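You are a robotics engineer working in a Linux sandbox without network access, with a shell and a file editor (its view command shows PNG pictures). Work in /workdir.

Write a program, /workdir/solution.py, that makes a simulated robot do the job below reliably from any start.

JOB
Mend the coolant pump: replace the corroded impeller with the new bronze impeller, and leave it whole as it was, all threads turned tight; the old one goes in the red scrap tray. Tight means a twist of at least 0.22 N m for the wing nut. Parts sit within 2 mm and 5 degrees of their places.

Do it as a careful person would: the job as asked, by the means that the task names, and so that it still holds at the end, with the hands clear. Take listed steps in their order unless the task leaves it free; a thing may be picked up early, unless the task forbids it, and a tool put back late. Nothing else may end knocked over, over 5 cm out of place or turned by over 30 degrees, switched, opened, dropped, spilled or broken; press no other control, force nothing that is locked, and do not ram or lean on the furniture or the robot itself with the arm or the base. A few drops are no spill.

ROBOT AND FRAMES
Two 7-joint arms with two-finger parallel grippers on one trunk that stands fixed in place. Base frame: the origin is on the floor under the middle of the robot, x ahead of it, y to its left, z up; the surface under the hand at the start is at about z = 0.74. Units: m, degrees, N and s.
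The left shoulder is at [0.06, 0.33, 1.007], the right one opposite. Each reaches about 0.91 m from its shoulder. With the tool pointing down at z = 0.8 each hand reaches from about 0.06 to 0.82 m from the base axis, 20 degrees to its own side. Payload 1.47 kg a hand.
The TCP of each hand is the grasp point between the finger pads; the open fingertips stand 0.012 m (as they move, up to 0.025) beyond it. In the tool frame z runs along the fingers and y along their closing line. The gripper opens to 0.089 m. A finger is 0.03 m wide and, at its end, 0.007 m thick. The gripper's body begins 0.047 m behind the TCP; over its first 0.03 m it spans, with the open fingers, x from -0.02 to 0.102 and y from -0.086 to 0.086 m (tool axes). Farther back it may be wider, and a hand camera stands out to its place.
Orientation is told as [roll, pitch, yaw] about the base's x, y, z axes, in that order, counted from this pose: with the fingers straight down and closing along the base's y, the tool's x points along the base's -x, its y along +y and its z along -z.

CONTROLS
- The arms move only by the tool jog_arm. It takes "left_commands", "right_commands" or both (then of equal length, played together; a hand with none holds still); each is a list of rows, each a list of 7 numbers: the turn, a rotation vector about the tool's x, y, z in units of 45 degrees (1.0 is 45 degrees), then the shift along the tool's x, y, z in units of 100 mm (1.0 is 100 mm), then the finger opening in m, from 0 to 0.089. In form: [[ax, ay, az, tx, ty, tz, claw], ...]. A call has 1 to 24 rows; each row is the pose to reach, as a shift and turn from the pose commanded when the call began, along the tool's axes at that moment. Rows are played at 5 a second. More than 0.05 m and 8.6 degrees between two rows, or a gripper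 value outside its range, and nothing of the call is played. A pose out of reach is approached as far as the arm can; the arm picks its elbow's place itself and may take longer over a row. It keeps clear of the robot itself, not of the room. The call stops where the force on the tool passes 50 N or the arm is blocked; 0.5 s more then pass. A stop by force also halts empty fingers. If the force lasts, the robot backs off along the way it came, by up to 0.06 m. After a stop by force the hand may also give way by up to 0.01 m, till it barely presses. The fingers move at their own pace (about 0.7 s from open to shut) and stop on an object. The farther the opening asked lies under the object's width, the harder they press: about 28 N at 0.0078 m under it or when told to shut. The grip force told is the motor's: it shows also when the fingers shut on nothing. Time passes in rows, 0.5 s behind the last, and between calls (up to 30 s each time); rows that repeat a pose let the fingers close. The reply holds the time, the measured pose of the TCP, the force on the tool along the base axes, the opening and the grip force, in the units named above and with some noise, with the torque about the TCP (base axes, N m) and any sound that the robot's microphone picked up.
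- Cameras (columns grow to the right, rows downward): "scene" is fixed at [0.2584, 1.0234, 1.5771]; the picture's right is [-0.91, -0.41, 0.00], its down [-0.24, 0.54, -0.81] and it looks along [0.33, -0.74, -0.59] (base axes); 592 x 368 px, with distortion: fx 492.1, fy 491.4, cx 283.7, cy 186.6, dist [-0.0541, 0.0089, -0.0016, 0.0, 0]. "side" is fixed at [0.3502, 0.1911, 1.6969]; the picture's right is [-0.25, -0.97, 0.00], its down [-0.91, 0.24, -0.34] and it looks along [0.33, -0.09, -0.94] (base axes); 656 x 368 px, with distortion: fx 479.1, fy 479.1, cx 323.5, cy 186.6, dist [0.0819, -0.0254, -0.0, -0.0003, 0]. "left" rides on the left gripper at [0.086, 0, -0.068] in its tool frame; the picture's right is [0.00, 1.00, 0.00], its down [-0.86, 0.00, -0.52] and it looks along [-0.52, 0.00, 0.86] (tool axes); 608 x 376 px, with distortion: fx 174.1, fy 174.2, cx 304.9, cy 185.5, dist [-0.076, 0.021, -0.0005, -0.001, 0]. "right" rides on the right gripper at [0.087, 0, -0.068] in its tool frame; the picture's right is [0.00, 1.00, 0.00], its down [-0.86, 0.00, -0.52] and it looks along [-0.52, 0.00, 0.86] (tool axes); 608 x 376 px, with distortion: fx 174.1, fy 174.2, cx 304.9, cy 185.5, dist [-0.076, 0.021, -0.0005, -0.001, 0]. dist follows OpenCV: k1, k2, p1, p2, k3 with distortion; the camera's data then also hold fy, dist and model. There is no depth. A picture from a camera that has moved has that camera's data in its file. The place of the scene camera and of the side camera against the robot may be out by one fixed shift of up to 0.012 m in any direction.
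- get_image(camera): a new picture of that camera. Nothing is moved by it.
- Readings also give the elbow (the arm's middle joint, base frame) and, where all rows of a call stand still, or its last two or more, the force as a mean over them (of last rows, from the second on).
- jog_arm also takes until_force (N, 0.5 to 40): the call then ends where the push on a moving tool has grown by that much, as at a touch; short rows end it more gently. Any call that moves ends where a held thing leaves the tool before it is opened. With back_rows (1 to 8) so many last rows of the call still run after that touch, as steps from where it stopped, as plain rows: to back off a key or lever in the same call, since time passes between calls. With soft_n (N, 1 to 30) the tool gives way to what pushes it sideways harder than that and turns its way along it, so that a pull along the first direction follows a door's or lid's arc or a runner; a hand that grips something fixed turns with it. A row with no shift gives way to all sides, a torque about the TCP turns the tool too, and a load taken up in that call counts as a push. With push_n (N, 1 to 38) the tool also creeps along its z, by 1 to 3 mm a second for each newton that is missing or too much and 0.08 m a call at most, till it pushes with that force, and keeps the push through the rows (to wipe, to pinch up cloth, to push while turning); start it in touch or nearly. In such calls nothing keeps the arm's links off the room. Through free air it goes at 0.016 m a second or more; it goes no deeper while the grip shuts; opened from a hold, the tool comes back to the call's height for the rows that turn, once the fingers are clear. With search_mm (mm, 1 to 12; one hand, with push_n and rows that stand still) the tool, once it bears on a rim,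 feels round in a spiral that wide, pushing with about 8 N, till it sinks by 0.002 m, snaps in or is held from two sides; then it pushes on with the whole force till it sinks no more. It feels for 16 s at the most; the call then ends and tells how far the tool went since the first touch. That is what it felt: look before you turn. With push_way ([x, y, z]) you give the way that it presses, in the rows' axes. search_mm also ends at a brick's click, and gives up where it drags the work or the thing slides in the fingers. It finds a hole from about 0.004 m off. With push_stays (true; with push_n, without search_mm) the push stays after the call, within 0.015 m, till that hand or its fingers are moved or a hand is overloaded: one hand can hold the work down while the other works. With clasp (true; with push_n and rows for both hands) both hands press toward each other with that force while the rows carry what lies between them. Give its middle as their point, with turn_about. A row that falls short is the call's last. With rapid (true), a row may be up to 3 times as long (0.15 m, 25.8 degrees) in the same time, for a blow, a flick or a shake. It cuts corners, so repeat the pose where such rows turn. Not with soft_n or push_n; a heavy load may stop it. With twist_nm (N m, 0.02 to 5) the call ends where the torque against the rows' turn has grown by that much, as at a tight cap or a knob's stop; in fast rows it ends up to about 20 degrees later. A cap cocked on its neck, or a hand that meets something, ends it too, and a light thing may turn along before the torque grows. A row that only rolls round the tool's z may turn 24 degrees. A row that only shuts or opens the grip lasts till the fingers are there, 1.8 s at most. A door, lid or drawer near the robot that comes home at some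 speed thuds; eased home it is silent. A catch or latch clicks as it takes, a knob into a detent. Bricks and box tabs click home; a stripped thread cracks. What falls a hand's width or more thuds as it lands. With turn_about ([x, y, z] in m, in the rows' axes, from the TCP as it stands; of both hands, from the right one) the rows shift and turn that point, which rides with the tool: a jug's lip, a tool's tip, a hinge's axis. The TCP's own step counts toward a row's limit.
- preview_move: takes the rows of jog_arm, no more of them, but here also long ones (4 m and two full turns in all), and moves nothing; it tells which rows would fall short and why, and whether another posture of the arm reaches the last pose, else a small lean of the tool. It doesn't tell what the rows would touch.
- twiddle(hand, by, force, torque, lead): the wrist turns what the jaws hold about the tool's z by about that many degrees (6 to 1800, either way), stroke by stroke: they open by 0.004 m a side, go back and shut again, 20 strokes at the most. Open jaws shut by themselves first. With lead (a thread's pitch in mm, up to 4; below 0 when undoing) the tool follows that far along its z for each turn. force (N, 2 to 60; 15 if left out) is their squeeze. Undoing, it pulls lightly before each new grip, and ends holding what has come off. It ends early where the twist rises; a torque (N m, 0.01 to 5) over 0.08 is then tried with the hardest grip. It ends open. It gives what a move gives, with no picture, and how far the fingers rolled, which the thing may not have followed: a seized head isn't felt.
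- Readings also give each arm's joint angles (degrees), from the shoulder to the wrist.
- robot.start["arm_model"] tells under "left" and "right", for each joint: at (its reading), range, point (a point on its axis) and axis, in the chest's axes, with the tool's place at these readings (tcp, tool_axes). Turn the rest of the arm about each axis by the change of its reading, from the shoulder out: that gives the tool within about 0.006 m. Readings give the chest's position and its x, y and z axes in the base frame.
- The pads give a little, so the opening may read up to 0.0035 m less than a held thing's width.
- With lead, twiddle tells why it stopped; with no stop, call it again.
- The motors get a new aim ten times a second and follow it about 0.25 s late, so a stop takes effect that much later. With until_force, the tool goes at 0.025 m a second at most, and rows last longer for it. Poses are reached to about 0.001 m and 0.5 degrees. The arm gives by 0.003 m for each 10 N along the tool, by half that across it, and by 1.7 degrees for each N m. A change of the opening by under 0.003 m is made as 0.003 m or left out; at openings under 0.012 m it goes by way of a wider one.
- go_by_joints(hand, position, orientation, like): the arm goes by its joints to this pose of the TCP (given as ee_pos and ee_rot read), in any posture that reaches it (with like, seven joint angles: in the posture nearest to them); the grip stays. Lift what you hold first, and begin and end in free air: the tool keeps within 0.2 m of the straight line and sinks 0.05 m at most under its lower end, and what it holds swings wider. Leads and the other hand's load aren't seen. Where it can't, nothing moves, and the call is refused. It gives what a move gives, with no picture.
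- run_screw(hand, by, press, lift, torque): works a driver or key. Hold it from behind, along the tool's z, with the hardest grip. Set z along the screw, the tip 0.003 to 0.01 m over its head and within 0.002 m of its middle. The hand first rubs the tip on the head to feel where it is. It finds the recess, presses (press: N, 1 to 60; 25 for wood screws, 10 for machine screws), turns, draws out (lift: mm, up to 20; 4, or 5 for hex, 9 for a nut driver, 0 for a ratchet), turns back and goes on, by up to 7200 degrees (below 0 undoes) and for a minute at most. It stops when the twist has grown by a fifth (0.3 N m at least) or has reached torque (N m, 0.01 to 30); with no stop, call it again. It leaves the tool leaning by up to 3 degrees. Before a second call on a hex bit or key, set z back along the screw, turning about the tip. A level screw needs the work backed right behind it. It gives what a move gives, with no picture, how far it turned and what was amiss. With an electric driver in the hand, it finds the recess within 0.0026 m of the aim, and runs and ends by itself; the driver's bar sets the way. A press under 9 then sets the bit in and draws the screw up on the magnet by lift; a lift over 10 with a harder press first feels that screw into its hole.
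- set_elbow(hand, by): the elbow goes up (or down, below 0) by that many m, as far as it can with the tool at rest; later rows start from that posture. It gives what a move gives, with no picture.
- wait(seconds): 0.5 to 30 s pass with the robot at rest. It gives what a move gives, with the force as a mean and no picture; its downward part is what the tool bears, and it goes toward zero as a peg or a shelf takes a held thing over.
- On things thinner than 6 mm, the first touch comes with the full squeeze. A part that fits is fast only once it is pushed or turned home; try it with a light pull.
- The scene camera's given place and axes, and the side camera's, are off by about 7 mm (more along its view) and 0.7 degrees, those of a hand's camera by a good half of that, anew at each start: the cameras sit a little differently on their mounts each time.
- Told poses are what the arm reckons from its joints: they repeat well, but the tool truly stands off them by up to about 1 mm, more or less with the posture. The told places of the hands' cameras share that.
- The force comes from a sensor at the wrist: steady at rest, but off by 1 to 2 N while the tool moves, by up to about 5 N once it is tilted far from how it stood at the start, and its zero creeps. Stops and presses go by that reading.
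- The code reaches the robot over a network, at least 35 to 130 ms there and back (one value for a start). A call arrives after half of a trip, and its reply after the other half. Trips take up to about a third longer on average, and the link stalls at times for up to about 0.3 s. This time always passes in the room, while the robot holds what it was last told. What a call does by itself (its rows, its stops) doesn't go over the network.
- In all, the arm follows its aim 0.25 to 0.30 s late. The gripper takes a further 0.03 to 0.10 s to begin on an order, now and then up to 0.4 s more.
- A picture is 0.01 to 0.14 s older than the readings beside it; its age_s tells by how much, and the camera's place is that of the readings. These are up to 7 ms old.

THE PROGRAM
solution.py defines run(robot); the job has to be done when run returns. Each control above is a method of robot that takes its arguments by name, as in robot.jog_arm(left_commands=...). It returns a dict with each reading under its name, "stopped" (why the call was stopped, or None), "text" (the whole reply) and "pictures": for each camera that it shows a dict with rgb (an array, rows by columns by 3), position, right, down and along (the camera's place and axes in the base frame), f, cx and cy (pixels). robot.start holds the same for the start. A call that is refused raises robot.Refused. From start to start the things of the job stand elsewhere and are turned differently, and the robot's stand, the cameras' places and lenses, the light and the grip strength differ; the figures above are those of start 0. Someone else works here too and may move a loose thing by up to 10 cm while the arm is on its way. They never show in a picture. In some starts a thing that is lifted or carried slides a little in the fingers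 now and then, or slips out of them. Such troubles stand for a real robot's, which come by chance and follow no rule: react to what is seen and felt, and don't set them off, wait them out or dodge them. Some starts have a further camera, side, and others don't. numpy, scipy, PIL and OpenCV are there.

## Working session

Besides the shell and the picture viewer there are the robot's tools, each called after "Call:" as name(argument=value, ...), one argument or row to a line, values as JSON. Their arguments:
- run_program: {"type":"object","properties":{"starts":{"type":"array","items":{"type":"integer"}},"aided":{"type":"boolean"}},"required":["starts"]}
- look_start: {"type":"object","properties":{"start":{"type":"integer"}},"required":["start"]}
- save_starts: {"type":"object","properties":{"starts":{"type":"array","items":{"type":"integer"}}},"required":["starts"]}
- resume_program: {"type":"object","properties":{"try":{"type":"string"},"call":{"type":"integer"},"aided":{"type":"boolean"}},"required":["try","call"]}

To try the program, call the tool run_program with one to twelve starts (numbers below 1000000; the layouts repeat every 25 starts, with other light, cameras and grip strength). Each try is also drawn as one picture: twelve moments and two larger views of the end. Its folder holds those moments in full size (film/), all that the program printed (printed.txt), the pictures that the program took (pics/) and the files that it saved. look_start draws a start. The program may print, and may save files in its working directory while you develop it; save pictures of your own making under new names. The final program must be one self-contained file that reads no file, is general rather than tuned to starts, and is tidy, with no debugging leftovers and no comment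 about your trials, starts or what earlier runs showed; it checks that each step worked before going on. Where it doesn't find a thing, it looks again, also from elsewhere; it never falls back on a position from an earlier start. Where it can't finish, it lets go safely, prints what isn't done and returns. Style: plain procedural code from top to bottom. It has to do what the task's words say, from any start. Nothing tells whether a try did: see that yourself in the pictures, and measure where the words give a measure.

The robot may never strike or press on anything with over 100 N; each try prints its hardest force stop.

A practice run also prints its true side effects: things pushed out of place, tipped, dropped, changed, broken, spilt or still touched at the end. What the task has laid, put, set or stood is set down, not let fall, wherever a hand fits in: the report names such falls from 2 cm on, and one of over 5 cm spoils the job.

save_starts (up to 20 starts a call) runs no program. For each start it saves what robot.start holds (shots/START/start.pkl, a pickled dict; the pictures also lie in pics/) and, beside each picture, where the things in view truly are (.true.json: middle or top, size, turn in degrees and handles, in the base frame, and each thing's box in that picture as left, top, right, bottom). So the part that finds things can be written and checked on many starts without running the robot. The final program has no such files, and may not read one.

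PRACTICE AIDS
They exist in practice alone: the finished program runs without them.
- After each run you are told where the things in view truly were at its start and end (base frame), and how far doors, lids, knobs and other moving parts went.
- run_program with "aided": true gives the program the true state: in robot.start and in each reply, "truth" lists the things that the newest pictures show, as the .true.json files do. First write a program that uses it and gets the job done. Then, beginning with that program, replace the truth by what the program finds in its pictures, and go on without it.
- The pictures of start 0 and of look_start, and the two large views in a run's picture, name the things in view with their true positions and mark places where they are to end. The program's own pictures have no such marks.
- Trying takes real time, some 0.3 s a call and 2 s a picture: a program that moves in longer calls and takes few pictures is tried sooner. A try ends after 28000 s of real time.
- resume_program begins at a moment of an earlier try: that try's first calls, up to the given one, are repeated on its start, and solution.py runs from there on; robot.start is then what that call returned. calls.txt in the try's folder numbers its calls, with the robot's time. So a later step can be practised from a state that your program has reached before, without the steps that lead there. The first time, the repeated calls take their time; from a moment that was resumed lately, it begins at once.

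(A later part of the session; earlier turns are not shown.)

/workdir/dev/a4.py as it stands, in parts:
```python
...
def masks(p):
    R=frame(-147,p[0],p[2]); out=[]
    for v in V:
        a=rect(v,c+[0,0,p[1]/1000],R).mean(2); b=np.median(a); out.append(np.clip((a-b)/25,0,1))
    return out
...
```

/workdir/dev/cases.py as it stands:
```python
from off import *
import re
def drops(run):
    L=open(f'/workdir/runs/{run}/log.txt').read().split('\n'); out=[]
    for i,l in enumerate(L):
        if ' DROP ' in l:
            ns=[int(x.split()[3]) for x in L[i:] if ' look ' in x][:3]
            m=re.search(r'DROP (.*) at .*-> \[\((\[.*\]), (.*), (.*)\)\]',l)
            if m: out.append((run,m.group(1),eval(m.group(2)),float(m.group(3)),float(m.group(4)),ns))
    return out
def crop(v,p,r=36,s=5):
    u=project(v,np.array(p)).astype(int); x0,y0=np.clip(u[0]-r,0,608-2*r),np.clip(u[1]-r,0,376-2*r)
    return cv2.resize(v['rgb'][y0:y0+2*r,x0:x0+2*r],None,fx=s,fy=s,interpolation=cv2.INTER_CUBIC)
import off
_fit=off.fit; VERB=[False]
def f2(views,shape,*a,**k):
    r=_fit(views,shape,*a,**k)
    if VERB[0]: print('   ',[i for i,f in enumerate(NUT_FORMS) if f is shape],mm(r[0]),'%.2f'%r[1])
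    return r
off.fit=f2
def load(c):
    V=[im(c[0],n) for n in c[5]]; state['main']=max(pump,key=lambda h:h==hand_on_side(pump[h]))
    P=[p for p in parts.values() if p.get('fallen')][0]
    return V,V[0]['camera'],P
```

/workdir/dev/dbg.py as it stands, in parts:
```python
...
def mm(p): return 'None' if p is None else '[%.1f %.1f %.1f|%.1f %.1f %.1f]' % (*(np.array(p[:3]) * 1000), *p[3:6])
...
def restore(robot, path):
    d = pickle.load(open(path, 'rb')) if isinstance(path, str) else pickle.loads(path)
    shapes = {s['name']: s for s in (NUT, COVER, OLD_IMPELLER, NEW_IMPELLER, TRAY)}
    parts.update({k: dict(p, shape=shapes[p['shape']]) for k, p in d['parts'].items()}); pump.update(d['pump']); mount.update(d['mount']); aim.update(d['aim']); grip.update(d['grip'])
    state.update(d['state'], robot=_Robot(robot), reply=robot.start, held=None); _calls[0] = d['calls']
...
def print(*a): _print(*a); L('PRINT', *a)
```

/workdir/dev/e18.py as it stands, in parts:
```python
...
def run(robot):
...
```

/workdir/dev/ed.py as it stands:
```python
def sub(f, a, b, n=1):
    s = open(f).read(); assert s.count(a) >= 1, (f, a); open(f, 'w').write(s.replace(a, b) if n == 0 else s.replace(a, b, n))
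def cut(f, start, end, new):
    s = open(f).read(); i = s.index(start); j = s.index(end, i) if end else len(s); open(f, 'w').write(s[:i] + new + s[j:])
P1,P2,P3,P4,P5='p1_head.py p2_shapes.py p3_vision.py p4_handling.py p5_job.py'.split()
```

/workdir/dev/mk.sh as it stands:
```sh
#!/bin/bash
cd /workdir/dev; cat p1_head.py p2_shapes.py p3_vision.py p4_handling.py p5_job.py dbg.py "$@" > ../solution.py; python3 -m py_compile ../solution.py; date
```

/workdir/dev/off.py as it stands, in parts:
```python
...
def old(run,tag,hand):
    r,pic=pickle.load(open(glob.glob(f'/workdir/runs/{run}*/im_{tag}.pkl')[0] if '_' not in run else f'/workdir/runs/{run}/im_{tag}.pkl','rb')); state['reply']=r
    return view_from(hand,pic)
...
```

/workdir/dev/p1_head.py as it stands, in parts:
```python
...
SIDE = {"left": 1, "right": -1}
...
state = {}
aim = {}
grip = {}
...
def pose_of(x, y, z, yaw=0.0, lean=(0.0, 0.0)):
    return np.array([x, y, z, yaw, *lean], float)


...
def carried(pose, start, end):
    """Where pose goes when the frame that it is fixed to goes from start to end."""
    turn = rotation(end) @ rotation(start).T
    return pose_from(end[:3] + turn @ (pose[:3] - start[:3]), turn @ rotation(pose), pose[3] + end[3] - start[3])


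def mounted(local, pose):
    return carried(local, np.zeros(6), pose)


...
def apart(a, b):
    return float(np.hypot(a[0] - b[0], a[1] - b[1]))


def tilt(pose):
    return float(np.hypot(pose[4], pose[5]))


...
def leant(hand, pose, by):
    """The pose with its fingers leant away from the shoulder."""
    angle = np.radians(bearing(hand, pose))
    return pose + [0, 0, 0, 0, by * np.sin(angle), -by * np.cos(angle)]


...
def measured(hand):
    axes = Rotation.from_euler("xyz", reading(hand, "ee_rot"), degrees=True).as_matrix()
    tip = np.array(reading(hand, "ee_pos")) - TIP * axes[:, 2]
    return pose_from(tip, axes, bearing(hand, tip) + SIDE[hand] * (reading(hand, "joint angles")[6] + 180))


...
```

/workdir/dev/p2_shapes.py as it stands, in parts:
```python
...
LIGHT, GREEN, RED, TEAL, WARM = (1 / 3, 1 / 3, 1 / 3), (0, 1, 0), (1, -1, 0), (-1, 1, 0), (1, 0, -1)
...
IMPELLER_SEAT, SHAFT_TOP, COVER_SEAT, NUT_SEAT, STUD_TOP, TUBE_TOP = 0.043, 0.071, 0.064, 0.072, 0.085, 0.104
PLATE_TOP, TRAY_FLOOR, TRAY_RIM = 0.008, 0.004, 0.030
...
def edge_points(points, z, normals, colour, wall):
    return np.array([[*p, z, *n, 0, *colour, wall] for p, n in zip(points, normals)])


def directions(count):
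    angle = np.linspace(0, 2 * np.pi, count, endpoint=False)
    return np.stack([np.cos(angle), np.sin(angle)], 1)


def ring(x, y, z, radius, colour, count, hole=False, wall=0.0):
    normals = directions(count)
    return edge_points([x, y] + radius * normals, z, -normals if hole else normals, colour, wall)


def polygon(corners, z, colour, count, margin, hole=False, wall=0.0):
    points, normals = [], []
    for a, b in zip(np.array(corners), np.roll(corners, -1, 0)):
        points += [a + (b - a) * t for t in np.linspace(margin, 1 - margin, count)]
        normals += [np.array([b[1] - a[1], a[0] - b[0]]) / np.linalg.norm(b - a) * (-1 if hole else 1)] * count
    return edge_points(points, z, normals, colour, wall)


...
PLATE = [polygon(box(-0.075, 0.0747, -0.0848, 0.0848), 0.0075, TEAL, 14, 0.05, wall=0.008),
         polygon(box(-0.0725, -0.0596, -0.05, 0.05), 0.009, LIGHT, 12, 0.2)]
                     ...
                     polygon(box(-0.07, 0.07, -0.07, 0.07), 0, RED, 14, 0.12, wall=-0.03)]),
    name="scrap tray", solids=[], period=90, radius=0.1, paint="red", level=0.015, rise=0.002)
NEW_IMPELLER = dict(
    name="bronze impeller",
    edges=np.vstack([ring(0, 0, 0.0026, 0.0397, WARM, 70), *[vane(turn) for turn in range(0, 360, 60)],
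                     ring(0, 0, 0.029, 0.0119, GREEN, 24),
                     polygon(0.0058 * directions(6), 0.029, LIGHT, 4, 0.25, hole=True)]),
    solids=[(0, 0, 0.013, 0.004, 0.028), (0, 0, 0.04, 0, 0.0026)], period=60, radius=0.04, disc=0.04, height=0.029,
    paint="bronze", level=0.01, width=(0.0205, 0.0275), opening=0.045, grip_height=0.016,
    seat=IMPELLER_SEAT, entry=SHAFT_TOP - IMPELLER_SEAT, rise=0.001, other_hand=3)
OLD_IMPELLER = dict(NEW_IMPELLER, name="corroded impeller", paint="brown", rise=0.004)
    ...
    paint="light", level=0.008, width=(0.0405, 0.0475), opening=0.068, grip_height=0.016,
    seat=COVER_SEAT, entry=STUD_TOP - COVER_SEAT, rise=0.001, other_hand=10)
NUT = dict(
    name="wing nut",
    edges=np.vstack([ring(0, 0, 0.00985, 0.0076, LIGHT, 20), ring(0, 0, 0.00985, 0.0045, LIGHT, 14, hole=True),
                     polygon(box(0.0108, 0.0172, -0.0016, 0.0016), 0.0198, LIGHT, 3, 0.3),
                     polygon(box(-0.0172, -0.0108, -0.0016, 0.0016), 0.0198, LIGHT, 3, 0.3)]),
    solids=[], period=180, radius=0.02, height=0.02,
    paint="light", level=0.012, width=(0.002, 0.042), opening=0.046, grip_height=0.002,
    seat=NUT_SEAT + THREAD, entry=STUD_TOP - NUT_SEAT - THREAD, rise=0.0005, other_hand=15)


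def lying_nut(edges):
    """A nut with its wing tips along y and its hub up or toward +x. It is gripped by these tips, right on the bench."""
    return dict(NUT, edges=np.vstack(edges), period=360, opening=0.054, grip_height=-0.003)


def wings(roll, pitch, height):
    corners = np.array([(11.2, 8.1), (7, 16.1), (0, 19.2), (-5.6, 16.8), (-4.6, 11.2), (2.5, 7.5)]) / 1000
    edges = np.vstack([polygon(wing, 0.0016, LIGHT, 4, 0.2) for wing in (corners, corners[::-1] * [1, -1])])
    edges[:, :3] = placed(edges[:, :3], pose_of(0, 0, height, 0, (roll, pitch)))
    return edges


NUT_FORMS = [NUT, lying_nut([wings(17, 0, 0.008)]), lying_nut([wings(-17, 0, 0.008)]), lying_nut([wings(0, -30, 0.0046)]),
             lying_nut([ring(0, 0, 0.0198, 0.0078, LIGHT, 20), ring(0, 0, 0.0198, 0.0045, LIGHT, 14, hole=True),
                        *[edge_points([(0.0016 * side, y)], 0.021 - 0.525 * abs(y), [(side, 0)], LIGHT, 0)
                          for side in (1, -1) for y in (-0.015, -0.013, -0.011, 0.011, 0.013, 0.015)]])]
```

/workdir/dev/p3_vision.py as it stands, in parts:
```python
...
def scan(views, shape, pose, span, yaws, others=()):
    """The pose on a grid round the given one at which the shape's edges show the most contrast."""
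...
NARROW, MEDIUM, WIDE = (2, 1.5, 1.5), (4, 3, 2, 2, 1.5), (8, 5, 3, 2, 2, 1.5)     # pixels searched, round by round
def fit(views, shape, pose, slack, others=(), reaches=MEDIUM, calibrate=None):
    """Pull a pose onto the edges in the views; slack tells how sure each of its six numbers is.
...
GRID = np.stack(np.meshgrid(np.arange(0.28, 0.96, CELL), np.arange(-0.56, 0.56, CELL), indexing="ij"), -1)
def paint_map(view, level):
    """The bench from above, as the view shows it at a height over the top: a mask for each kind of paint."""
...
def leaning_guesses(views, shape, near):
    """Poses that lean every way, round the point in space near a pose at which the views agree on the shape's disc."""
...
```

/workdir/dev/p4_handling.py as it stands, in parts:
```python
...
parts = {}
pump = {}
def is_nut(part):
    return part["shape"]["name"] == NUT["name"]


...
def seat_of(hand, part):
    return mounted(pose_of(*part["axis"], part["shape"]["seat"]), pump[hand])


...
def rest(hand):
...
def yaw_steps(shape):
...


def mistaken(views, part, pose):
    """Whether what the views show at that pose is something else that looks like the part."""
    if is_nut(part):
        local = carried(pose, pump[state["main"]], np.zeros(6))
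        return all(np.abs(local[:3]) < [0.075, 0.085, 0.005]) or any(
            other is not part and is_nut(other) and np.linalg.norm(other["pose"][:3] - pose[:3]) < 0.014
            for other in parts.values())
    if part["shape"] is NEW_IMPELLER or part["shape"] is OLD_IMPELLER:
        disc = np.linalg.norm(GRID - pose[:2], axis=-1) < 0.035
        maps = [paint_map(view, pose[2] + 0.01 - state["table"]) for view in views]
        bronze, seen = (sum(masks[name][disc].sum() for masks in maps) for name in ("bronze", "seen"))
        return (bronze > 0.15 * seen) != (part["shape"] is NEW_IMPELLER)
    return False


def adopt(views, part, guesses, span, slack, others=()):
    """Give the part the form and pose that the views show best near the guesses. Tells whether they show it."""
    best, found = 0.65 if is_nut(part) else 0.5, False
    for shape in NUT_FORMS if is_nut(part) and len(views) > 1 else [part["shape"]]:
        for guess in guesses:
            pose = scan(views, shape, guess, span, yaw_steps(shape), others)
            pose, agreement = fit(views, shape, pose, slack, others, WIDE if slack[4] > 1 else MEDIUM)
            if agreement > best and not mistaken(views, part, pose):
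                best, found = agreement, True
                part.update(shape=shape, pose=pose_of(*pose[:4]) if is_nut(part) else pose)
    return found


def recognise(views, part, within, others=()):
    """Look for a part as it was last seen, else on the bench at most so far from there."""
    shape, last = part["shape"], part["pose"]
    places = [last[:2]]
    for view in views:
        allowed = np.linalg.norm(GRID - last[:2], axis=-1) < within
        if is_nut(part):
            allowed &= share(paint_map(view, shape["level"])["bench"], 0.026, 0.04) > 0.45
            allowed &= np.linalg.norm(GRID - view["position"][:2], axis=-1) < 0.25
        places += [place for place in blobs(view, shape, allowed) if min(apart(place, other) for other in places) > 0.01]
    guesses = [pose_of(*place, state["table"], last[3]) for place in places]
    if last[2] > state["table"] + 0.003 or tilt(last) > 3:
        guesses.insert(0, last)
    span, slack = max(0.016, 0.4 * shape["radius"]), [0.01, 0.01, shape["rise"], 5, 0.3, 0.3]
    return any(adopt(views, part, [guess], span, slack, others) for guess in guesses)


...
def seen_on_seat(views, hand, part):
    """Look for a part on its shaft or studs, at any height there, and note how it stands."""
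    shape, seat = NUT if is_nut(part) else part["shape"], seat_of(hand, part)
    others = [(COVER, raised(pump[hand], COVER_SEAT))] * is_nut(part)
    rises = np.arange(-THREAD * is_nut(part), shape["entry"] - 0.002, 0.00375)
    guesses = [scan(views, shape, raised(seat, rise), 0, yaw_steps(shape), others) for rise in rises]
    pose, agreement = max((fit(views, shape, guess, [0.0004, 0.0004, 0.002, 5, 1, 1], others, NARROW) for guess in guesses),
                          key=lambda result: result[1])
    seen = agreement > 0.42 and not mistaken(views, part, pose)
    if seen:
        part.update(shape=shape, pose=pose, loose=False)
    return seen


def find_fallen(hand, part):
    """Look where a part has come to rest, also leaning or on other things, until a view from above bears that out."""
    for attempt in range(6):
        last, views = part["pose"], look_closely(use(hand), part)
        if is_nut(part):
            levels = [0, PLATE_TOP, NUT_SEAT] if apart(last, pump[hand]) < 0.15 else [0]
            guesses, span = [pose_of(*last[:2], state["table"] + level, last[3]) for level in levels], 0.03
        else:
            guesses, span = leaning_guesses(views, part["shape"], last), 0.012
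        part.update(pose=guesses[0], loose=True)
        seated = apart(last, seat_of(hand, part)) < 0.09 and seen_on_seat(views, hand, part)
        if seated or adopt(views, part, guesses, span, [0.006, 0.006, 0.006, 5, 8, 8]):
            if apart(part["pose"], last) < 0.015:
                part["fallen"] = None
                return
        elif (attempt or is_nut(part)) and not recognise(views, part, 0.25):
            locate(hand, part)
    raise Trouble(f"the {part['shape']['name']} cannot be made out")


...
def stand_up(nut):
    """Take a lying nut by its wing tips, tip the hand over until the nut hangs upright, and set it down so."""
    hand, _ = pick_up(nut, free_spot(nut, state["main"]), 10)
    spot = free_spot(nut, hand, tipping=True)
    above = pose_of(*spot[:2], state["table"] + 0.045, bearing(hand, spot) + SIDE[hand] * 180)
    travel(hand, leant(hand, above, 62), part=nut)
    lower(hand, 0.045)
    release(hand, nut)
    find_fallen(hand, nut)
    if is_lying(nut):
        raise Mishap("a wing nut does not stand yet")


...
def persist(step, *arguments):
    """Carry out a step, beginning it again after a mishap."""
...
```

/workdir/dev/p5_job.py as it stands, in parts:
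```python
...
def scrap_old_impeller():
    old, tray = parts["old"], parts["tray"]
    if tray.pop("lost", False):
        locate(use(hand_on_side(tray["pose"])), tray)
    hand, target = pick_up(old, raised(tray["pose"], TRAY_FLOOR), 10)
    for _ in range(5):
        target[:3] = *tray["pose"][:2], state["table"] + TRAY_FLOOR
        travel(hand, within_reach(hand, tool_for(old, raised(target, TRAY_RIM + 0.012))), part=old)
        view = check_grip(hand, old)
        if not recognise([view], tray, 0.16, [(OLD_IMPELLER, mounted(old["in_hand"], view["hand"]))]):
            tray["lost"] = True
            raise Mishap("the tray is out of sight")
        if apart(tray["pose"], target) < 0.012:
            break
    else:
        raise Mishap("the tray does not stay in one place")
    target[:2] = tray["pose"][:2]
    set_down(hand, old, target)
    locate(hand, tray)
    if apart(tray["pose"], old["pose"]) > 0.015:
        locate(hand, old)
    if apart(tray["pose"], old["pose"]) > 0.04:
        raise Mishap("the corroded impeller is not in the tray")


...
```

View /workdir/v/a.png

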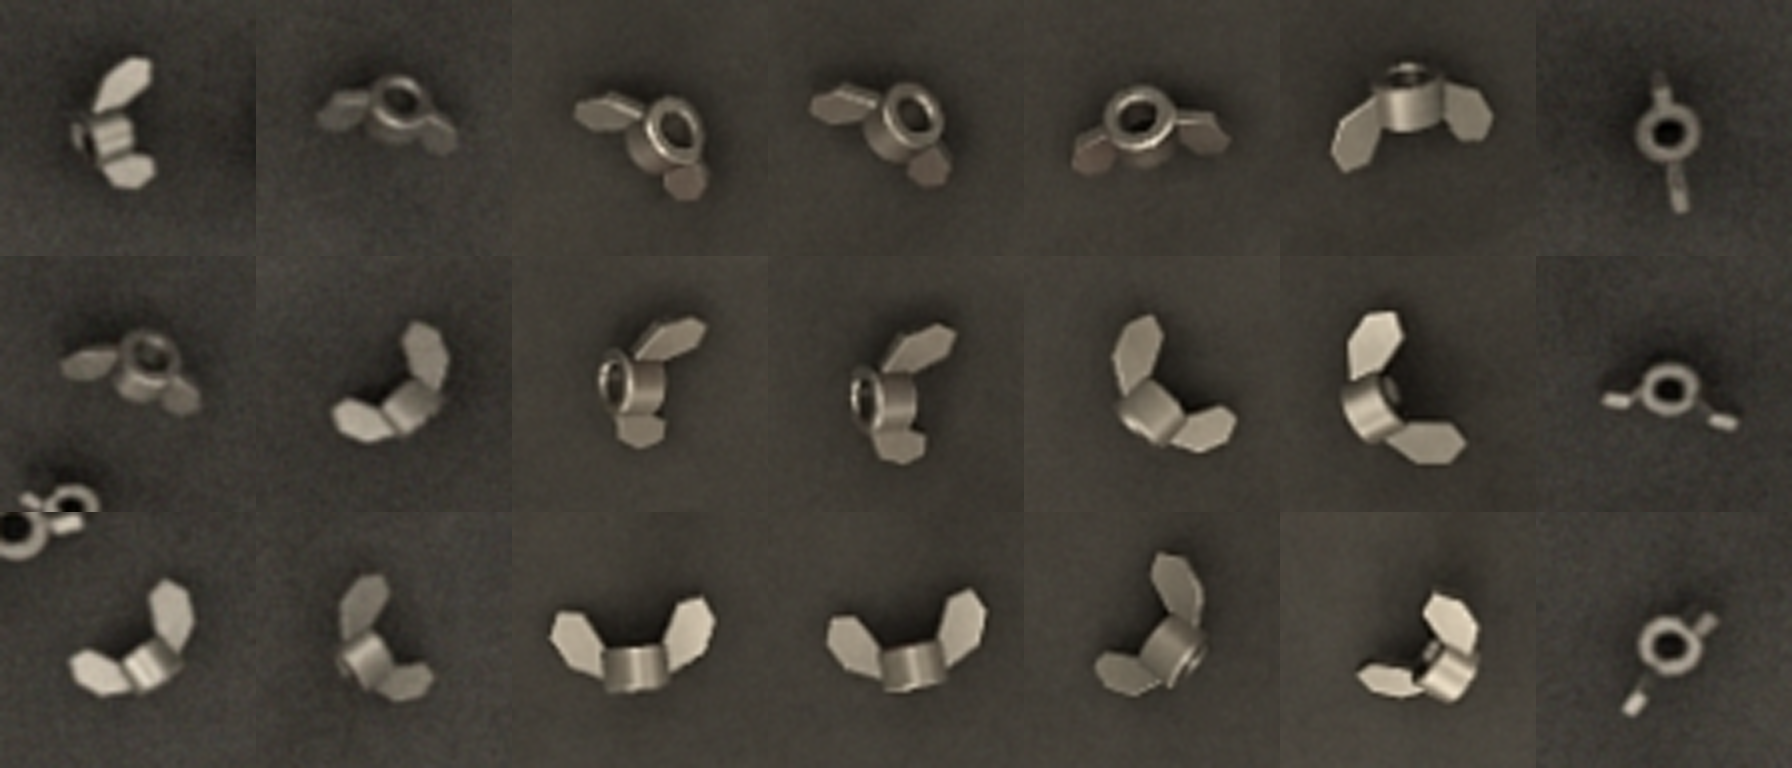

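```bash
cd /workdir/dev; cat e18.py; grep -B14 'askew' ../runs/031_start111/log.txt | grep -v '   fit\|RECOVER' | cut -c1-200 | head -8; grep 'released wing' ../runs/031_start111/log.txt | head -3
cat > /tmp/edit.py <<'E'
exec(open('ed.py').read())
cut(P2,'def lying_nut(','def wings(','''def lying_nut(edges, tip):
    """A nut with its wing tips along y and its hub up or toward +x. It is gripped by these tips, right on the bench.

    Tipped over by so many degrees, it comes to rest one step nearer to standing.
    """
    return dict(NUT, edges=np.vstack(edges), tip=tip, period=360, opening=0.054, grip_height=-0.003)


''')
cut(P2,'NUT_FORMS = ',None,'''UPTURNED_NUT = lying_nut(
    [ring(0, 0, 0.0198, 0.0078, LIGHT, 20), ring(0, 0, 0.0198, 0.0045, LIGHT, 14, hole=True),
     *[edge_points([(0.0016 * side, y)], 0.021 - 0.525 * abs(y), [(side, 0)], LIGHT, 0)
       for side in (1, -1) for y in (-0.015, -0.013, -0.011, 0.011, 0.013, 0.015)]], 62)
UPTURNED_IMPELLER = dict(
    OLD_IMPELLER, solids=[], level=0.029, width=(0.074, 0.084), opening=0.089, grip_height=0.007,
    edges=np.vstack([ring(0, 0, 0.029, 0.0397, WARM, 40),
                     polygon(0.0058 * directions(6), 0.029, LIGHT, 6, 0.2, hole=True)]))
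FORMS = {NUT["name"]: [NUT, lying_nut([wings(17, 0, 0.008)], 62), lying_nut([wings(-17, 0, 0.008)], 62),
                       lying_nut([wings(0, -30, 0.0046)], 38), UPTURNED_NUT],
         OLD_IMPELLER["name"]: [OLD_IMPELLER, UPTURNED_IMPELLER]}


def forms_of(shape):
    """The ways in which a thing may lie, the upright one first."""
    return FORMS.get(shape["name"], [shape])
''')
sub(P4,'''    if part["shape"] is NEW_IMPELLER or part["shape"] is OLD_IMPELLER:''','''    if part["shape"]["paint"] in ("bronze", "brown"):''')
cut(P4,'def adopt(','def recognise(','''def adopt(views, part, guesses, span, slack, others=()):
    """Give the part the form and pose that the views show best near the guesses. Tells whether they show it."""
    best, found = 0.65 if is_nut(part) else 0.5, False
    for shape, guess in guesses:
        pose = scan(views, shape, guess, span, yaw_steps(shape), others)
        pose, agreement = fit(views, shape, pose, slack, others, WIDE if slack[4] > 1 else MEDIUM)
        if is_nut(part):
            pose, agreement = pose_of(*pose[:4]), agreement - 0.003 * tilt(pose)
        if agreement > best and not mistaken(views, part, pose):
            best, found = agreement, True
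            part.update(shape=shape, pose=pose)
    return found


''')
sub(P4,'''    return any(adopt(views, part, [guess], span, slack, others) for guess in guesses)''','''    forms = forms_of(shape) if len(views) > 1 else [shape]
    return any(adopt(views, part, [(form, guess) for form in forms], span, slack, others) for guess in guesses)''')
sub(P4,'shape, seat = NUT if is_nut(part) else part["shape"], seat_of(hand, part)','shape, seat = forms_of(part["shape"])[0], seat_of(hand, part)')
cut(P4,'''        if is_nut(part):
            levels = [0, PLATE''','''        seated =''','''        forms, span = forms_of(part["shape"]), 0.03 if is_nut(part) else 0.012
        if is_nut(part):
            levels = [0, PLATE_TOP, NUT_SEAT] if apart(last, pump[hand]) < 0.15 else [0]
            guesses = [(form, pose_of(*last[:2], state["table"] + level, last[3])) for form in forms for level in levels]
        else:
            guesses = [(form, guess) for form in forms for guess in leaning_guesses(views, form, last)]
        part.update(pose=guesses[0][1], loose=True)
''')
sub(P4,'leant(hand, above, 62)','leant(hand, above, nut["shape"]["tip"])')
sub(P5,'[(OLD_IMPELLER, mounted(old["in_hand"], view["hand"]))]','[(old["shape"], mounted(old["in_hand"], view["hand"]))]')
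sub('cases.py','enumerate(NUT_FORMS)','enumerate(forms_of(shape))')
E
python3 /tmp/edit.py; cat > /tmp/v.py <<'E'
import sys; sys.path.insert(0,'/workdir/dev')
from cases import *
from multiprocessing import Pool
cv2.setNumThreads(1)
def job(c):
    try: V,h,P=load(c)
    except IndexError: return None
    last=P['pose']; out=f"{c[0]} {c[4]}"
    for sh in forms_of(P['shape']):
        R=[fit(V,sh,scan(V,sh,g,0.012,yaw_steps(sh)),[0.006,0.006,0.006,5,8,8],(),WIDE) for g in leaning_guesses(V,sh,last)]
        R.sort(key=lambda r:-r[1]); out+=f" | {mm(R[0][0])} {R[0][1]:.2f} {mistaken(V,P,R[0][0])}"
    return out
C=[c for run in sorted(glob.glob('/workdir/runs/030_start*')+glob.glob('/workdir/runs/028_start*')) for c in drops(run.split('/')[-1]) if len(c[5])==3 and c[1]=='corroded impeller']
C+=[('031_start107','corroded impeller',None,0,180,[13,14,15]),('031_start107','corroded impeller',None,0,180,[16,17,18])]
with Pool(2) as p:
    for r in p.imap(job,C):
        if r: print(r)
E
OMP_NUM_THREADS=1 python3 /tmp/v.py
```

```text
_rng = np.random.default_rng(int(_time.time() * 1000) % 100000)
def nuts_true(): return [(t['centre'], t['yaw'], t['tilt']) for t in state.get('truth', []) if t['name'] == 'wing nut' and t['centre'][2] < 0.8]
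_wrap('stand_up', lambda *a: L('STOOD', nuts_true()), lambda nut: L('STANDING', mm(nut['pose']), [k for k, f in enumerate(NUT_FORMS) if f is nut['shape']], nuts_true()))
def topple(k):
    nut = parts[k]
    hand, spot = pick_up(nut, free_spot(nut, state['main']), 10)
    spot = spot + [_rng.uniform(-0.02, 0.05), _rng.uniform(-0.05, 0.05), 0, 0, 0, 0]
    p = pose_of(*spot[:2], state['table'] + _rng.uniform(0.04, 0.07), bearing(hand, spot) + SIDE[hand] * 180)
    p = mounted(pose_of(0, 0, 0, 0, (_rng.uniform(-20, 20), 50)), p)
    travel(hand, p, part=nut); set_fingers(hand, 0.046); state['held'] = None
    move(hand, raised(aim[hand], 0.03))
    nut.update(pose=at_height(spot, state['table']), fallen=hand)
    L('TOPPLED')
def run(robot):
    state['truth'] = robot.start.get('truth') or []
    state.update(robot=_Robot(robot), reply=robot.start, table=0.74, held=None, stopped=set(SIDE))
    for hand in SIDE:
        aim[hand], grip[hand] = measured(hand), 0.089
    survey()
    k = 1
    try:
        persist(remove_nut, k)
        while state['reply']['t'] < 900:
            persist(topple, k)
            persist(lambda: None)
    except Trouble as e:
        L('TROUBLE', e, nuts_true()); recover()
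_wrap('set_fingers', lambda r, b, hand, o: L('   TRUE', nuts_true()))
_wrap('lower', lambda r, b, hand, *a, **k: L('   TRUE', nuts_true()))
_wrap('travel', lambda r, b, hand, *a, **k: k.get('part') and L('   TRUE travel', nuts_true()))
 689.9 #320   located wing nut False [540.9 226.7 739.7|2349.8 0.0 0.0] 
 689.9 #320   plan wing nut [540.9 226.7 739.7|2349.8 0.0 0.0] ('left', '[540.9 226.7 747.8|189.8 4.1 -23.6]', '[577.5 22.8 827.5|40.4 -15.6 18.3]') cpu 0.2
 702.6 #324    look 29 left
 702.6 #324   located wing nut True [541.1 226.3 739.7|2349.7 0.0 0.0] 
 706.2 #327   fingers 0.000 l [542.2 226.3 751.3|189.8 4.0 -24.0] F [-1.8, 0.2, 8.0] T [0.05, -0.08, 0.02] o 0.0035 25.6
 708.3 #329 PRINT a wing nut sits askew in the fingers; trying again
 158.4 #68   released wing nut [463.9 103.9 740.3|2347.8 0.0 0.1] 
 263.9 #107   released wing nut [468.3 11.5 739.9|2339.7 -0.2 0.0] 
 368.9 #146   released wing nut [480.0 183.8 740.1|2359.4 -0.3 -0.0] 
028_start2 13.0 | [695.6 -111.3 747.6|-41.9 6.1 11.9] 0.88 False | [690.2 -108.3 721.3|-35.1 6.4 11.3] 0.51 False
028_start3 151.0 | [595.6 -190.4 767.4|-11.2 -8.3 -26.3] 0.32 True | [607.7 -193.8 745.5|-32.5 -8.0 -27.6] 0.92 True
028_start8 5.0 | [626.2 1.8 803.0|0.7 4.9 -0.4] 0.81 False | [626.3 4.0 775.9|-24.6 4.8 -0.1] 0.43 False
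030_start1 0.0 | [661.0 131.8 783.2|0.3 0.4 -0.1] 0.73 False | [660.6 132.0 756.4|-23.8 0.7 0.9] 0.34 False
030_start11 8.0 | [612.4 58.4 807.7|4.3 8.2 0.8] 0.69 False | [613.0 62.0 780.6|19.1 8.1 -1.6] 0.36 False
030_start12 47.0 | [627.6 23.4 821.0|-27.3 46.8 -4.3] 0.70 False | [644.7 29.4 808.9|-0.4 31.3 -58.4] 0.35 False
030_start13 32.0 | [588.9 -3.2 812.4|11.8 -27.0 17.4] 0.73 False | [583.8 21.6 806.2|-17.0 50.5 35.5] 0.30 False
030_start14 8.0 | [664.5 7.9 809.1|6.0 7.9 1.8] 0.82 False | [660.3 13.0 788.2|8.9 16.8 -7.5] 0.29 False
030_start15 9.0 | [601.0 117.9 799.6|-26.0 18.9 17.4] 0.28 False | [618.2 129.1 798.9|-39.0 50.6 -28.0] 0.36 False
030_start16 45.0 | [605.0 -54.7 811.6|-17.3 -44.0 7.5] 0.51 False | [598.7 -75.4 792.4|-27.6 -45.3 9.9] 0.32 False
030_start4 0.0 | [609.6 -68.7 784.0|0.7 0.3 -0.1] 0.80 False | [609.5 -68.7 756.9|-30.8 0.4 0.3] 0.39 False
030_start5 173.0 | [746.5 -187.6 765.8|-15.7 -6.0 2.4] 0.30 True | [744.9 -190.2 740.3|3.0 -5.9 3.3] 0.90 True
030_start8 0.0 | [610.2 80.5 783.5|-1.2 0.2 0.2] 0.80 False | [624.7 80.7 768.0|12.8 2.4 -50.1] 0.37 False
031_start107 180 | [517.7 -165.7 766.2|-18.6 -0.3 0.5] 0.43 True | [517.8 -165.7 740.3|-25.4 -0.1 0.0] 0.90 True
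031_start107 180 | [517.4 -165.6 766.4|-33.4 0.2 -0.3] 0.41 True | [517.7 -165.7 740.5|-17.8 -0.1 -0.6] 0.98 True
```

```bash
cd /workdir/dev; cat > /tmp/edit.py <<'E'
exec(open('ed.py').read())
cut(P4,'def mistaken(','def recognise(','''def mistaken(views, part, shape, pose):
    """Whether what the views show in that form and pose is something else that looks like the part."""
    if is_nut(part):
        local = carried(pose, pump[state["main"]], np.zeros(6))
        return all(np.abs(local[:3]) < [0.075, 0.085, 0.005]) or any(
            other is not part and is_nut(other) and np.linalg.norm(other["pose"][:3] - pose[:3]) < 0.014
            for other in parts.values())
    if shape is NEW_IMPELLER or shape is OLD_IMPELLER:
        disc = np.linalg.norm(GRID - pose[:2], axis=-1) < 0.035
        maps = [paint_map(view, pose[2] + 0.01 - state["table"]) for view in views]
        bronze, seen = (sum(masks[name][disc].sum() for masks in maps) for name in ("bronze", "seen"))
        return (bronze > 0.15 * seen) != (shape is NEW_IMPELLER)
    return False


def adopt(views, part, guesses, span, slack, others=()):
    """Give the part the form and pose that the views show best near the guesses. Tells whether they show it."""
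    best = 0
    for shape, guess in guesses:
        pose = scan(views, shape, guess, span, yaw_steps(shape), others)
        pose, agreement = fit(views, shape, pose, slack, others, WIDE if slack[4] > 1 else MEDIUM)
        if is_nut(part):
            pose, agreement = pose_of(*pose[:4]), agreement - 0.003 * tilt(pose)
        if agreement > max(best, shape["least"]) and not mistaken(views, part, shape, pose):
            best = agreement
            part.update(shape=shape, pose=pose)
    return best > 0


''')
sub(P4,'not mistaken(views, part, pose)','not mistaken(views, part, shape, pose)')
sub(P2,'level=0.015, rise=0.002)','level=0.015, rise=0.002, least=0.5)')
sub(P2,'rise=0.001, other_hand=3)','rise=0.001, least=0.5, other_hand=3)')
sub(P2,'rise=0.001, other_hand=10)','rise=0.001, least=0.5, other_hand=10)')
sub(P2,'rise=0.0005, other_hand=15)','rise=0.0005, least=0.62, other_hand=15)')
sub(P2,'opening=0.089, grip_height=0.007,','opening=0.089, grip_height=0.007, least=0.7,')
sub('e18.py','NUT_FORMS','forms_of(NUT)')
E
python3 /tmp/edit.py; grep -n "^18[0-9]\|^17[5-9]" ../runs/031_start107/calls.txt | cut -c1-100 | head; cat > e21.py <<'E'
def run(robot):
    restore(robot, '/workdir/runs/031_start107/st_163.pkl')
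    state['truth'] = robot.start.get('truth') or []
    for h in SIDE: aim[h] = measured(h); grip[h] = 0.046
    state['stopped'] = set(SIDE)
    parts['old'].update(pose=pose_of(0.608, -0.097, state['table']), loose=True, fallen='right')
    persist(scrap_old_impeller)
    for hand in SIDE: rest(hand)
E
./mk.sh e21.py
```

```text
175:175 428.5 s jog_arm
176:176 430.6 s jog_arm
177:177 431.6 s jog_arm
178:178 432.9 s jog_arm
179:179 433.7 s jog_arm
180:180 435.1 s jog_arm
181:181 435.9 s jog_arm
182:182 436.8 s go_by_joints
183:183 437.6 s jog_arm
184:184 437.7 s get_image
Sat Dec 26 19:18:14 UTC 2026
```

Call:
resume_program(
  try="031_start107",
  call=179,
  aided=true,
)

```text
start 107: the program ran to its end; ended at 508 s after 49 calls; force stops 0; side effects: none; picture: runs/032_start107/film.png
truly, at the start (base frame, m): bronze impeller middle [0.68, 0.21, 0.754], turned -72.0 degrees; pump cover middle [0.621, 0.08, 0.824], turned -90.0 degrees; wing nut middle [0.676, 0.08, 0.822], turned -90.0 degrees; wing nut middle [0.577, 0.137, 0.822], turned -90.0 degrees; wing nut middle [0.577, 0.023, 0.822], turned -90.0 degrees; corroded impeller middle [0.61, 0.08, 0.797], turned -90.0 degrees; scrap top [0.607, -0.238, 0.744], turned -67.0 degrees; red scrap tray middle [0.607, -0.238, 0.755], turned -67.0 degrees
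truly, at the end (base frame, m): bronze impeller middle [0.68, 0.21, 0.754], turned -72.0 degrees; pump cover middle [0.508, 0.264, 0.76], turned -70.0 degrees; wing nut middle [0.465, 0.053, 0.75], turned 179.0 degrees; wing nut middle [0.473, 0.137, 0.75], turned -168.0 degrees; wing nut middle [0.488, -0.035, 0.75], turned 173.0 degrees; corroded impeller middle [0.612, -0.251, 0.758], turned 47.0 degrees; scrap top [0.612, -0.252, 0.744], turned -62.0 degrees; red scrap tray middle [0.612, -0.252, 0.755], turned -62.0 degrees
```

```bash
cd /workdir/dev; grep -v '   fit\|look' ../runs/032_start107/log.txt | cut -c1-220; sed -i 's/< 900/< 800/' e18.py; ./mk.sh e18.py
```

```text
 433.7 #163 STEP scrap_old_impeller
 464.1 #184   FOUND corroded impeller [517.5 -165.7 740.8|-12.9 -0.3 -0.3] True [([0.517, -0.166, 0.754], 11.0, 180)]
 464.1 #184   plan corroded impeller [517.5 -165.7 740.8|-12.9 -0.3 -0.3] ('right', '[517.5 -165.6 747.8|-60.2 -0.3 -0.3]', '[608.2 -250.0 750.1|-23.9 0.4 0.1]') cpu 0.5
 480.0 #188   located corroded impeller False [517.5 -165.8 740.4|-22.9 0.0 -0.1] [([0.517, -0.166, 0.754], 11.0, 180)]
 480.0 #188   plan corroded impeller [517.5 -165.8 740.4|-22.9 0.0 -0.1] ('right', '[517.5 -165.8 747.4|-60.3 0.0 -0.1]', '[608.2 -250.0 750.1|-24.0 0.4 0.1]') cpu 0.5
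 484.0 #193   located corroded impeller True [517.3 -165.6 740.7|-22.2 0.0 -0.1] [([0.517, -0.166, 0.754], 11.0, 180)]
 488.5 #196   fingers 0.000 r [517.4 -165.5 747.8|-60.1 0.0 0.0] F [-0.7, 0.1, 0.1] T [0.0, -0.11, 0.0] o 0.0781 25.0
 494.8 #203   grip [0.1 -0.0 -7.1|37.9 0.1 -0.0] -> [0.1 -0.0 -7.1|37.9 0.1 -0.0] [([0.609, -0.25, 0.799], 47.0, 179)]
 499.9 #205   lower True sank 8.5 r [611.3 -250.9 751.7|-24.8 0.3 -0.0] F [-1.0, 0.0, -2.2] T [0.01, -0.16, 0.0] o 0.0781 24.6
 501.0 #206   fingers 0.089 r [611.5 -250.9 751.9|-24.8 0.3 -0.0] F [-1.2, 0.2, 0.2] T [-0.02, -0.2, 0.0] o 0.0889 0.1
 502.0 #207   released corroded impeller [611.4 -250.8 744.6|13.1 0.4 -0.1] [([0.612, -0.251, 0.758], 47.0, 180)]
 503.7 #210   located scrap tray True [612.2 -251.7 739.8|27.9 0.1 0.1] [([0.612, -0.252, 0.755], -62.0, 0)]
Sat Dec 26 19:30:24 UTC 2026
```

Call:
run_program(
  starts=[1,4,9,12,17,21,22,24],
  aided=true,
)

```text
start 1: the program ran to its end; ended at 503 s after 240 calls; force stops 0; side effects: none; picture: runs/033_start1/film.png
truly, at the start (base frame, m): bronze impeller middle [0.637, 0.302, 0.754], turned -11.0 degrees; pump cover middle [0.671, 0.13, 0.824], turned -90.0 degrees; wing nut middle [0.726, 0.13, 0.822], turned -90.0 degrees; wing nut middle [0.627, 0.187, 0.822], turned -90.0 degrees; wing nut middle [0.627, 0.073, 0.822], turned -90.0 degrees; corroded impeller middle [0.66, 0.13, 0.797], turned -90.0 degrees; scrap top [0.589, -0.033, 0.744], turned -83.0 degrees; red scrap tray middle [0.589, -0.033, 0.755], turned -83.0 degrees
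truly, at the end (base frame, m): bronze impeller middle [0.637, 0.302, 0.754], turned -11.0 degrees; pump cover middle [0.672, 0.13, 0.824], turned -90.0 degrees; wing nut middle [0.726, 0.13, 0.822], turned -90.0 degrees; wing nut middle [0.588, 0.185, 0.756], turned -159.0 degrees; wing nut middle [0.627, 0.073, 0.822], turned -90.0 degrees; corroded impeller middle [0.66, 0.13, 0.797], turned -90.0 degrees; scrap top [0.589, -0.033, 0.744], turned -83.0 degrees; red scrap tray middle [0.589, -0.033, 0.755], turned -83.0 degrees; leaflet middle [0.891, 0.12, 0.873], turned -89.0 degrees
a wing nut does not stand yet; trying again

start 4: the program ran to its end; ended at 801 s after 439 calls; force stops 0; side effects: none; picture: runs/033_start4/film.png
truly, at the start (base frame, m): bronze impeller middle [0.737, -0.015, 0.754], turned -109.0 degrees; pump cover middle [0.622, -0.07, 0.824], turned -90.0 degrees; wing nut middle [0.676, -0.07, 0.822], turned -90.0 degrees; wing nut middle [0.577, -0.013, 0.822], turned -90.0 degrees; wing nut middle [0.577, -0.127, 0.822], turned -90.0 degrees; corroded impeller middle [0.61, -0.07, 0.797], turned -90.0 degrees; scrap top [0.638, -0.288, 0.744], turned -114.0 degrees; red scrap tray middle [0.638, -0.288, 0.755], turned -114.0 degrees
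truly, at the end (base frame, m): bronze impeller middle [0.737, -0.015, 0.754], turned -109.0 degrees; pump cover middle [0.622, -0.07, 0.824], turned -90.0 degrees; wing nut middle [0.676, -0.07, 0.822], turned -90.0 degrees; wing nut middle [0.428, 0.016, 0.75], turned -31.0 degrees; wing nut middle [0.577, -0.127, 0.822], turned -90.0 degrees; corroded impeller middle [0.61, -0.07, 0.797], turned -90.0 degrees; scrap top [0.638, -0.288, 0.744], turned -114.0 degrees; red scrap tray middle [0.638, -0.288, 0.755], turned -114.0 degrees
a wing nut does not stand yet; trying again
the wing nut does not come off; trying again
a wing nut does not stand yet; trying again

start 9: the program ran to its end; ended at 909 s after 394 calls; force stops 0; side effects: none; picture: runs/033_start9/film.png
truly, at the start (base frame, m): bronze impeller middle [0.59, 0.204, 0.754], turned -75.0 degrees; pump cover middle [0.621, 0.03, 0.824], turned -90.0 degrees; wing nut middle [0.676, 0.03, 0.822], turned -90.0 degrees; wing nut middle [0.577, 0.087, 0.822], turned -90.0 degrees; wing nut middle [0.577, -0.027, 0.822], turned -90.0 degrees; corroded impeller middle [0.61, 0.03, 0.797], turned -90.0 degrees; scrap top [0.651, -0.287, 0.744], turned -79.0 degrees; red scrap tray middle [0.651, -0.287, 0.755], turned -79.0 degrees
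truly, at the end (base frame, m): bronze impeller middle [0.59, 0.204, 0.754], turned -75.0 degrees; pump cover middle [0.621, 0.03, 0.824], turned -90.0 degrees; wing nut middle [0.676, 0.03, 0.822], turned -90.0 degrees; wing nut middle [0.439, -0.038, 0.748], turned -32.0 degrees; wing nut middle [0.577, -0.027, 0.822], turned -90.0 degrees; corroded impeller middle [0.61, 0.03, 0.797], turned -90.0 degrees; scrap top [0.651, -0.287, 0.744], turned -79.0 degrees
a wing nut does not stand yet; trying again
the fingers met something beside the wing nut; trying again
the fingers met something beside the wing nut; trying again
the fingers met something beside the wing nut; trying again
the fingers met something beside the wing nut; trying again
the fingers met something beside the wing nut; trying again
the fingers met something beside the wing nut; trying again
the fingers met something beside the wing nut; trying again
the fingers met something beside the wing nut; trying again
the fingers met something beside the wing nut; trying again
a wing nut does not stand yet; trying again
the fingers met something beside the wing nut; trying again

start 12: the program ran to its end; ended at 428 s after 170 calls; force stops 0; side effects: none; picture: runs/033_start12/film.png
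truly, at the start (base frame, m): bronze impeller middle [0.816, 0.27, 0.754], turned -81.0 degrees; pump cover middle [0.671, 0.08, 0.824], turned -90.0 degrees; wing nut middle [0.726, 0.08, 0.822], turned -90.0 degrees; wing nut middle [0.627, 0.137, 0.822], turned -90.0 degrees; wing nut middle [0.627, 0.023, 0.822], turned -90.0 degrees; corroded impeller middle [0.66, 0.08, 0.797], turned -90.0 degrees; scrap top [0.556, -0.115, 0.744], turned -61.0 degrees; red scrap tray middle [0.556, -0.115, 0.755], turned -61.0 degrees
truly, at the end (base frame, m): bronze impeller middle [0.816, 0.27, 0.754], turned -81.0 degrees; pump cover middle [0.671, 0.08, 0.824], turned -90.0 degrees; wing nut middle [0.726, 0.08, 0.822], turned -90.0 degrees; wing nut middle [0.617, 0.135, 0.758], turned 169.0 degrees; wing nut middle [0.627, 0.023, 0.822], turned -90.0 degrees; corroded impeller middle [0.66, 0.08, 0.797], turned -90.0 degrees; scrap top [0.556, -0.115, 0.744], turned -61.0 degrees; red scrap tray middle [0.556, -0.115, 0.755], turned -61.0 degrees

start 17: the program ran to its end; ended at 978 s after 420 calls; force stops 0; side effects: none; picture: runs/033_start17/film.png
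truly, at the start (base frame, m): bronze impeller middle [0.596, 0.279, 0.754], turned -94.0 degrees; pump cover middle [0.621, 0.03, 0.824], turned -90.0 degrees; wing nut middle [0.676, 0.03, 0.822], turned -90.0 degrees; wing nut middle [0.577, 0.087, 0.822], turned -90.0 degrees; wing nut middle [0.577, -0.027, 0.822], turned -90.0 degrees; corroded impeller middle [0.61, 0.03, 0.797], turned -90.0 degrees; scrap top [0.527, -0.212, 0.744], turned -117.0 degrees; red scrap tray middle [0.527, -0.212, 0.755], turned -117.0 degrees
truly, at the end (base frame, m): bronze impeller middle [0.596, 0.279, 0.754], turned -94.0 degrees; pump cover middle [0.621, 0.03, 0.824], turned -90.0 degrees; wing nut middle [0.676, 0.03, 0.822], turned -90.0 degrees; wing nut middle [0.516, -0.042, 0.75], turned 137.0 degrees; wing nut middle [0.577, -0.027, 0.822], turned -90.0 degrees; corroded impeller middle [0.61, 0.03, 0.797], turned -90.0 degrees; scrap top [0.527, -0.212, 0.744], turned -117.0 degrees; red scrap tray middle [0.527, -0.212, 0.755], turned -117.0 degrees; leaflet middle [0.895, 0.119, 0.873], turned -93.0 degrees
the fingers met something beside the wing nut; trying again
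the fingers met something beside the wing nut; trying again
the fingers met something beside the wing nut; trying again
the fingers met something beside the wing nut; trying again
the fingers met something beside the wing nut; trying again
the fingers met something beside the wing nut; trying again
the fingers met something beside the wing nut; trying again
the fingers met something beside the wing nut; trying again
the fingers met something beside the wing nut; trying again
the fingers met something beside the wing nut; trying again
the fingers met something beside the wing nut; trying again
the fingers met something beside the wing nut; trying again

start 21: the program ran to its end; ended at 862 s after 456 calls; force stops 0; side effects: none; picture: runs/033_start21/film.png
truly, at the start (base frame, m): bronze impeller middle [0.474, 0.015, 0.754], turned -19.0 degrees; pump cover middle [0.621, -0.02, 0.824], turned -90.0 degrees; wing nut middle [0.676, -0.02, 0.822], turned -90.0 degrees; wing nut middle [0.577, 0.037, 0.822], turned -90.0 degrees; wing nut middle [0.577, -0.077, 0.822], turned -90.0 degrees; corroded impeller middle [0.61, -0.02, 0.797], turned -90.0 degrees; scrap top [0.61, -0.238, 0.744], turned -55.0 degrees; red scrap tray middle [0.61, -0.238, 0.755], turned -55.0 degrees
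truly, at the end (base frame, m): bronze impeller middle [0.471, 0.008, 0.754], turned -34.0 degrees; pump cover middle [0.622, -0.02, 0.824], turned -90.0 degrees; wing nut middle [0.676, -0.02, 0.822], turned -90.0 degrees; wing nut middle [0.477, 0.144, 0.75], turned 166.0 degrees; wing nut middle [0.577, -0.077, 0.822], turned -90.0 degrees; corroded impeller middle [0.61, -0.02, 0.797], turned -90.0 degrees; scrap top [0.61, -0.238, 0.744], turned -55.0 degrees; leaflet middle [0.87, 0.022, 0.873], turned -96.0 degrees; red scrap tray middle [0.61, -0.238, 0.755], turned -55.0 degrees
the fingers met something beside the wing nut; trying again
the fingers met something beside the wing nut; trying again
the wing nut slipped out of the fingers; trying again
the wing nut slipped out of the fingers; trying again
a wing nut does not stand yet; trying again
a wing nut does not stand yet; trying again
a wing nut does not stand yet; trying again

start 22: the program ran to its end; ended at 378 s after 144 calls; force stops 0; side effects: none; picture: runs/033_start22/film.png
truly, at the start (base frame, m): bronze impeller middle [0.614, 0.125, 0.754], turned -105.0 degrees; pump cover middle [0.672, -0.07, 0.824], turned -90.0 degrees; wing nut middle [0.726, -0.07, 0.822], turned -90.0 degrees; wing nut middle [0.627, -0.013, 0.822], turned -90.0 degrees; wing nut middle [0.627, -0.127, 0.822], turned -90.0 degrees; corroded impeller middle [0.66, -0.07, 0.797], turned -90.0 degrees; scrap top [0.671, -0.372, 0.744], turned -101.0 degrees; red scrap tray middle [0.671, -0.372, 0.755], turned -101.0 degrees
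truly, at the end (base frame, m): bronze impeller middle [0.614, 0.125, 0.754], turned -105.0 degrees; pump cover middle [0.672, -0.07, 0.824], turned -90.0 degrees; wing nut middle [0.726, -0.07, 0.822], turned -90.0 degrees; wing nut middle [0.623, -0.132, 0.755], turned 76.0 degrees; wing nut middle [0.627, -0.127, 0.822], turned -90.0 degrees; corroded impeller middle [0.66, -0.07, 0.797], turned -90.0 degrees; scrap top [0.671, -0.372, 0.744], turned -101.0 degrees; red scrap tray middle [0.671, -0.372, 0.755], turned -101.0 degrees

start 24: the program ran to its end; ended at 654 s after 313 calls; force stops 0; side effects: none; picture: runs/033_start24/film.png
truly, at the start (base frame, m): bronze impeller middle [0.672, 0.3, 0.754], turned 103.0 degrees; pump cover middle [0.621, 0.08, 0.824], turned -90.0 degrees; wing nut middle [0.676, 0.08, 0.822], turned -90.0 degrees; wing nut middle [0.577, 0.137, 0.822], turned -90.0 degrees; wing nut middle [0.577, 0.023, 0.822], turned -90.0 degrees; corroded impeller middle [0.61, 0.08, 0.797], turned -90.0 degrees; scrap top [0.531, -0.19, 0.744], turned -53.0 degrees; red scrap tray middle [0.531, -0.19, 0.755], turned -53.0 degrees
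truly, at the end (base frame, m): bronze impeller middle [0.672, 0.3, 0.754], turned 103.0 degrees; pump cover middle [0.622, 0.08, 0.824], turned -90.0 degrees; wing nut middle [0.676, 0.08, 0.822], turned -90.0 degrees; wing nut middle [0.538, 0.104, 0.753], turned -163.0 degrees; wing nut middle [0.577, 0.023, 0.822], turned -90.0 degrees; corroded impeller middle [0.61, 0.08, 0.797], turned -90.0 degrees; scrap top [0.531, -0.19, 0.744], turned -53.0 degrees; red scrap tray middle [0.531, -0.19, 0.755], turned -53.0 degrees
a wing nut does not stand yet; trying again
```

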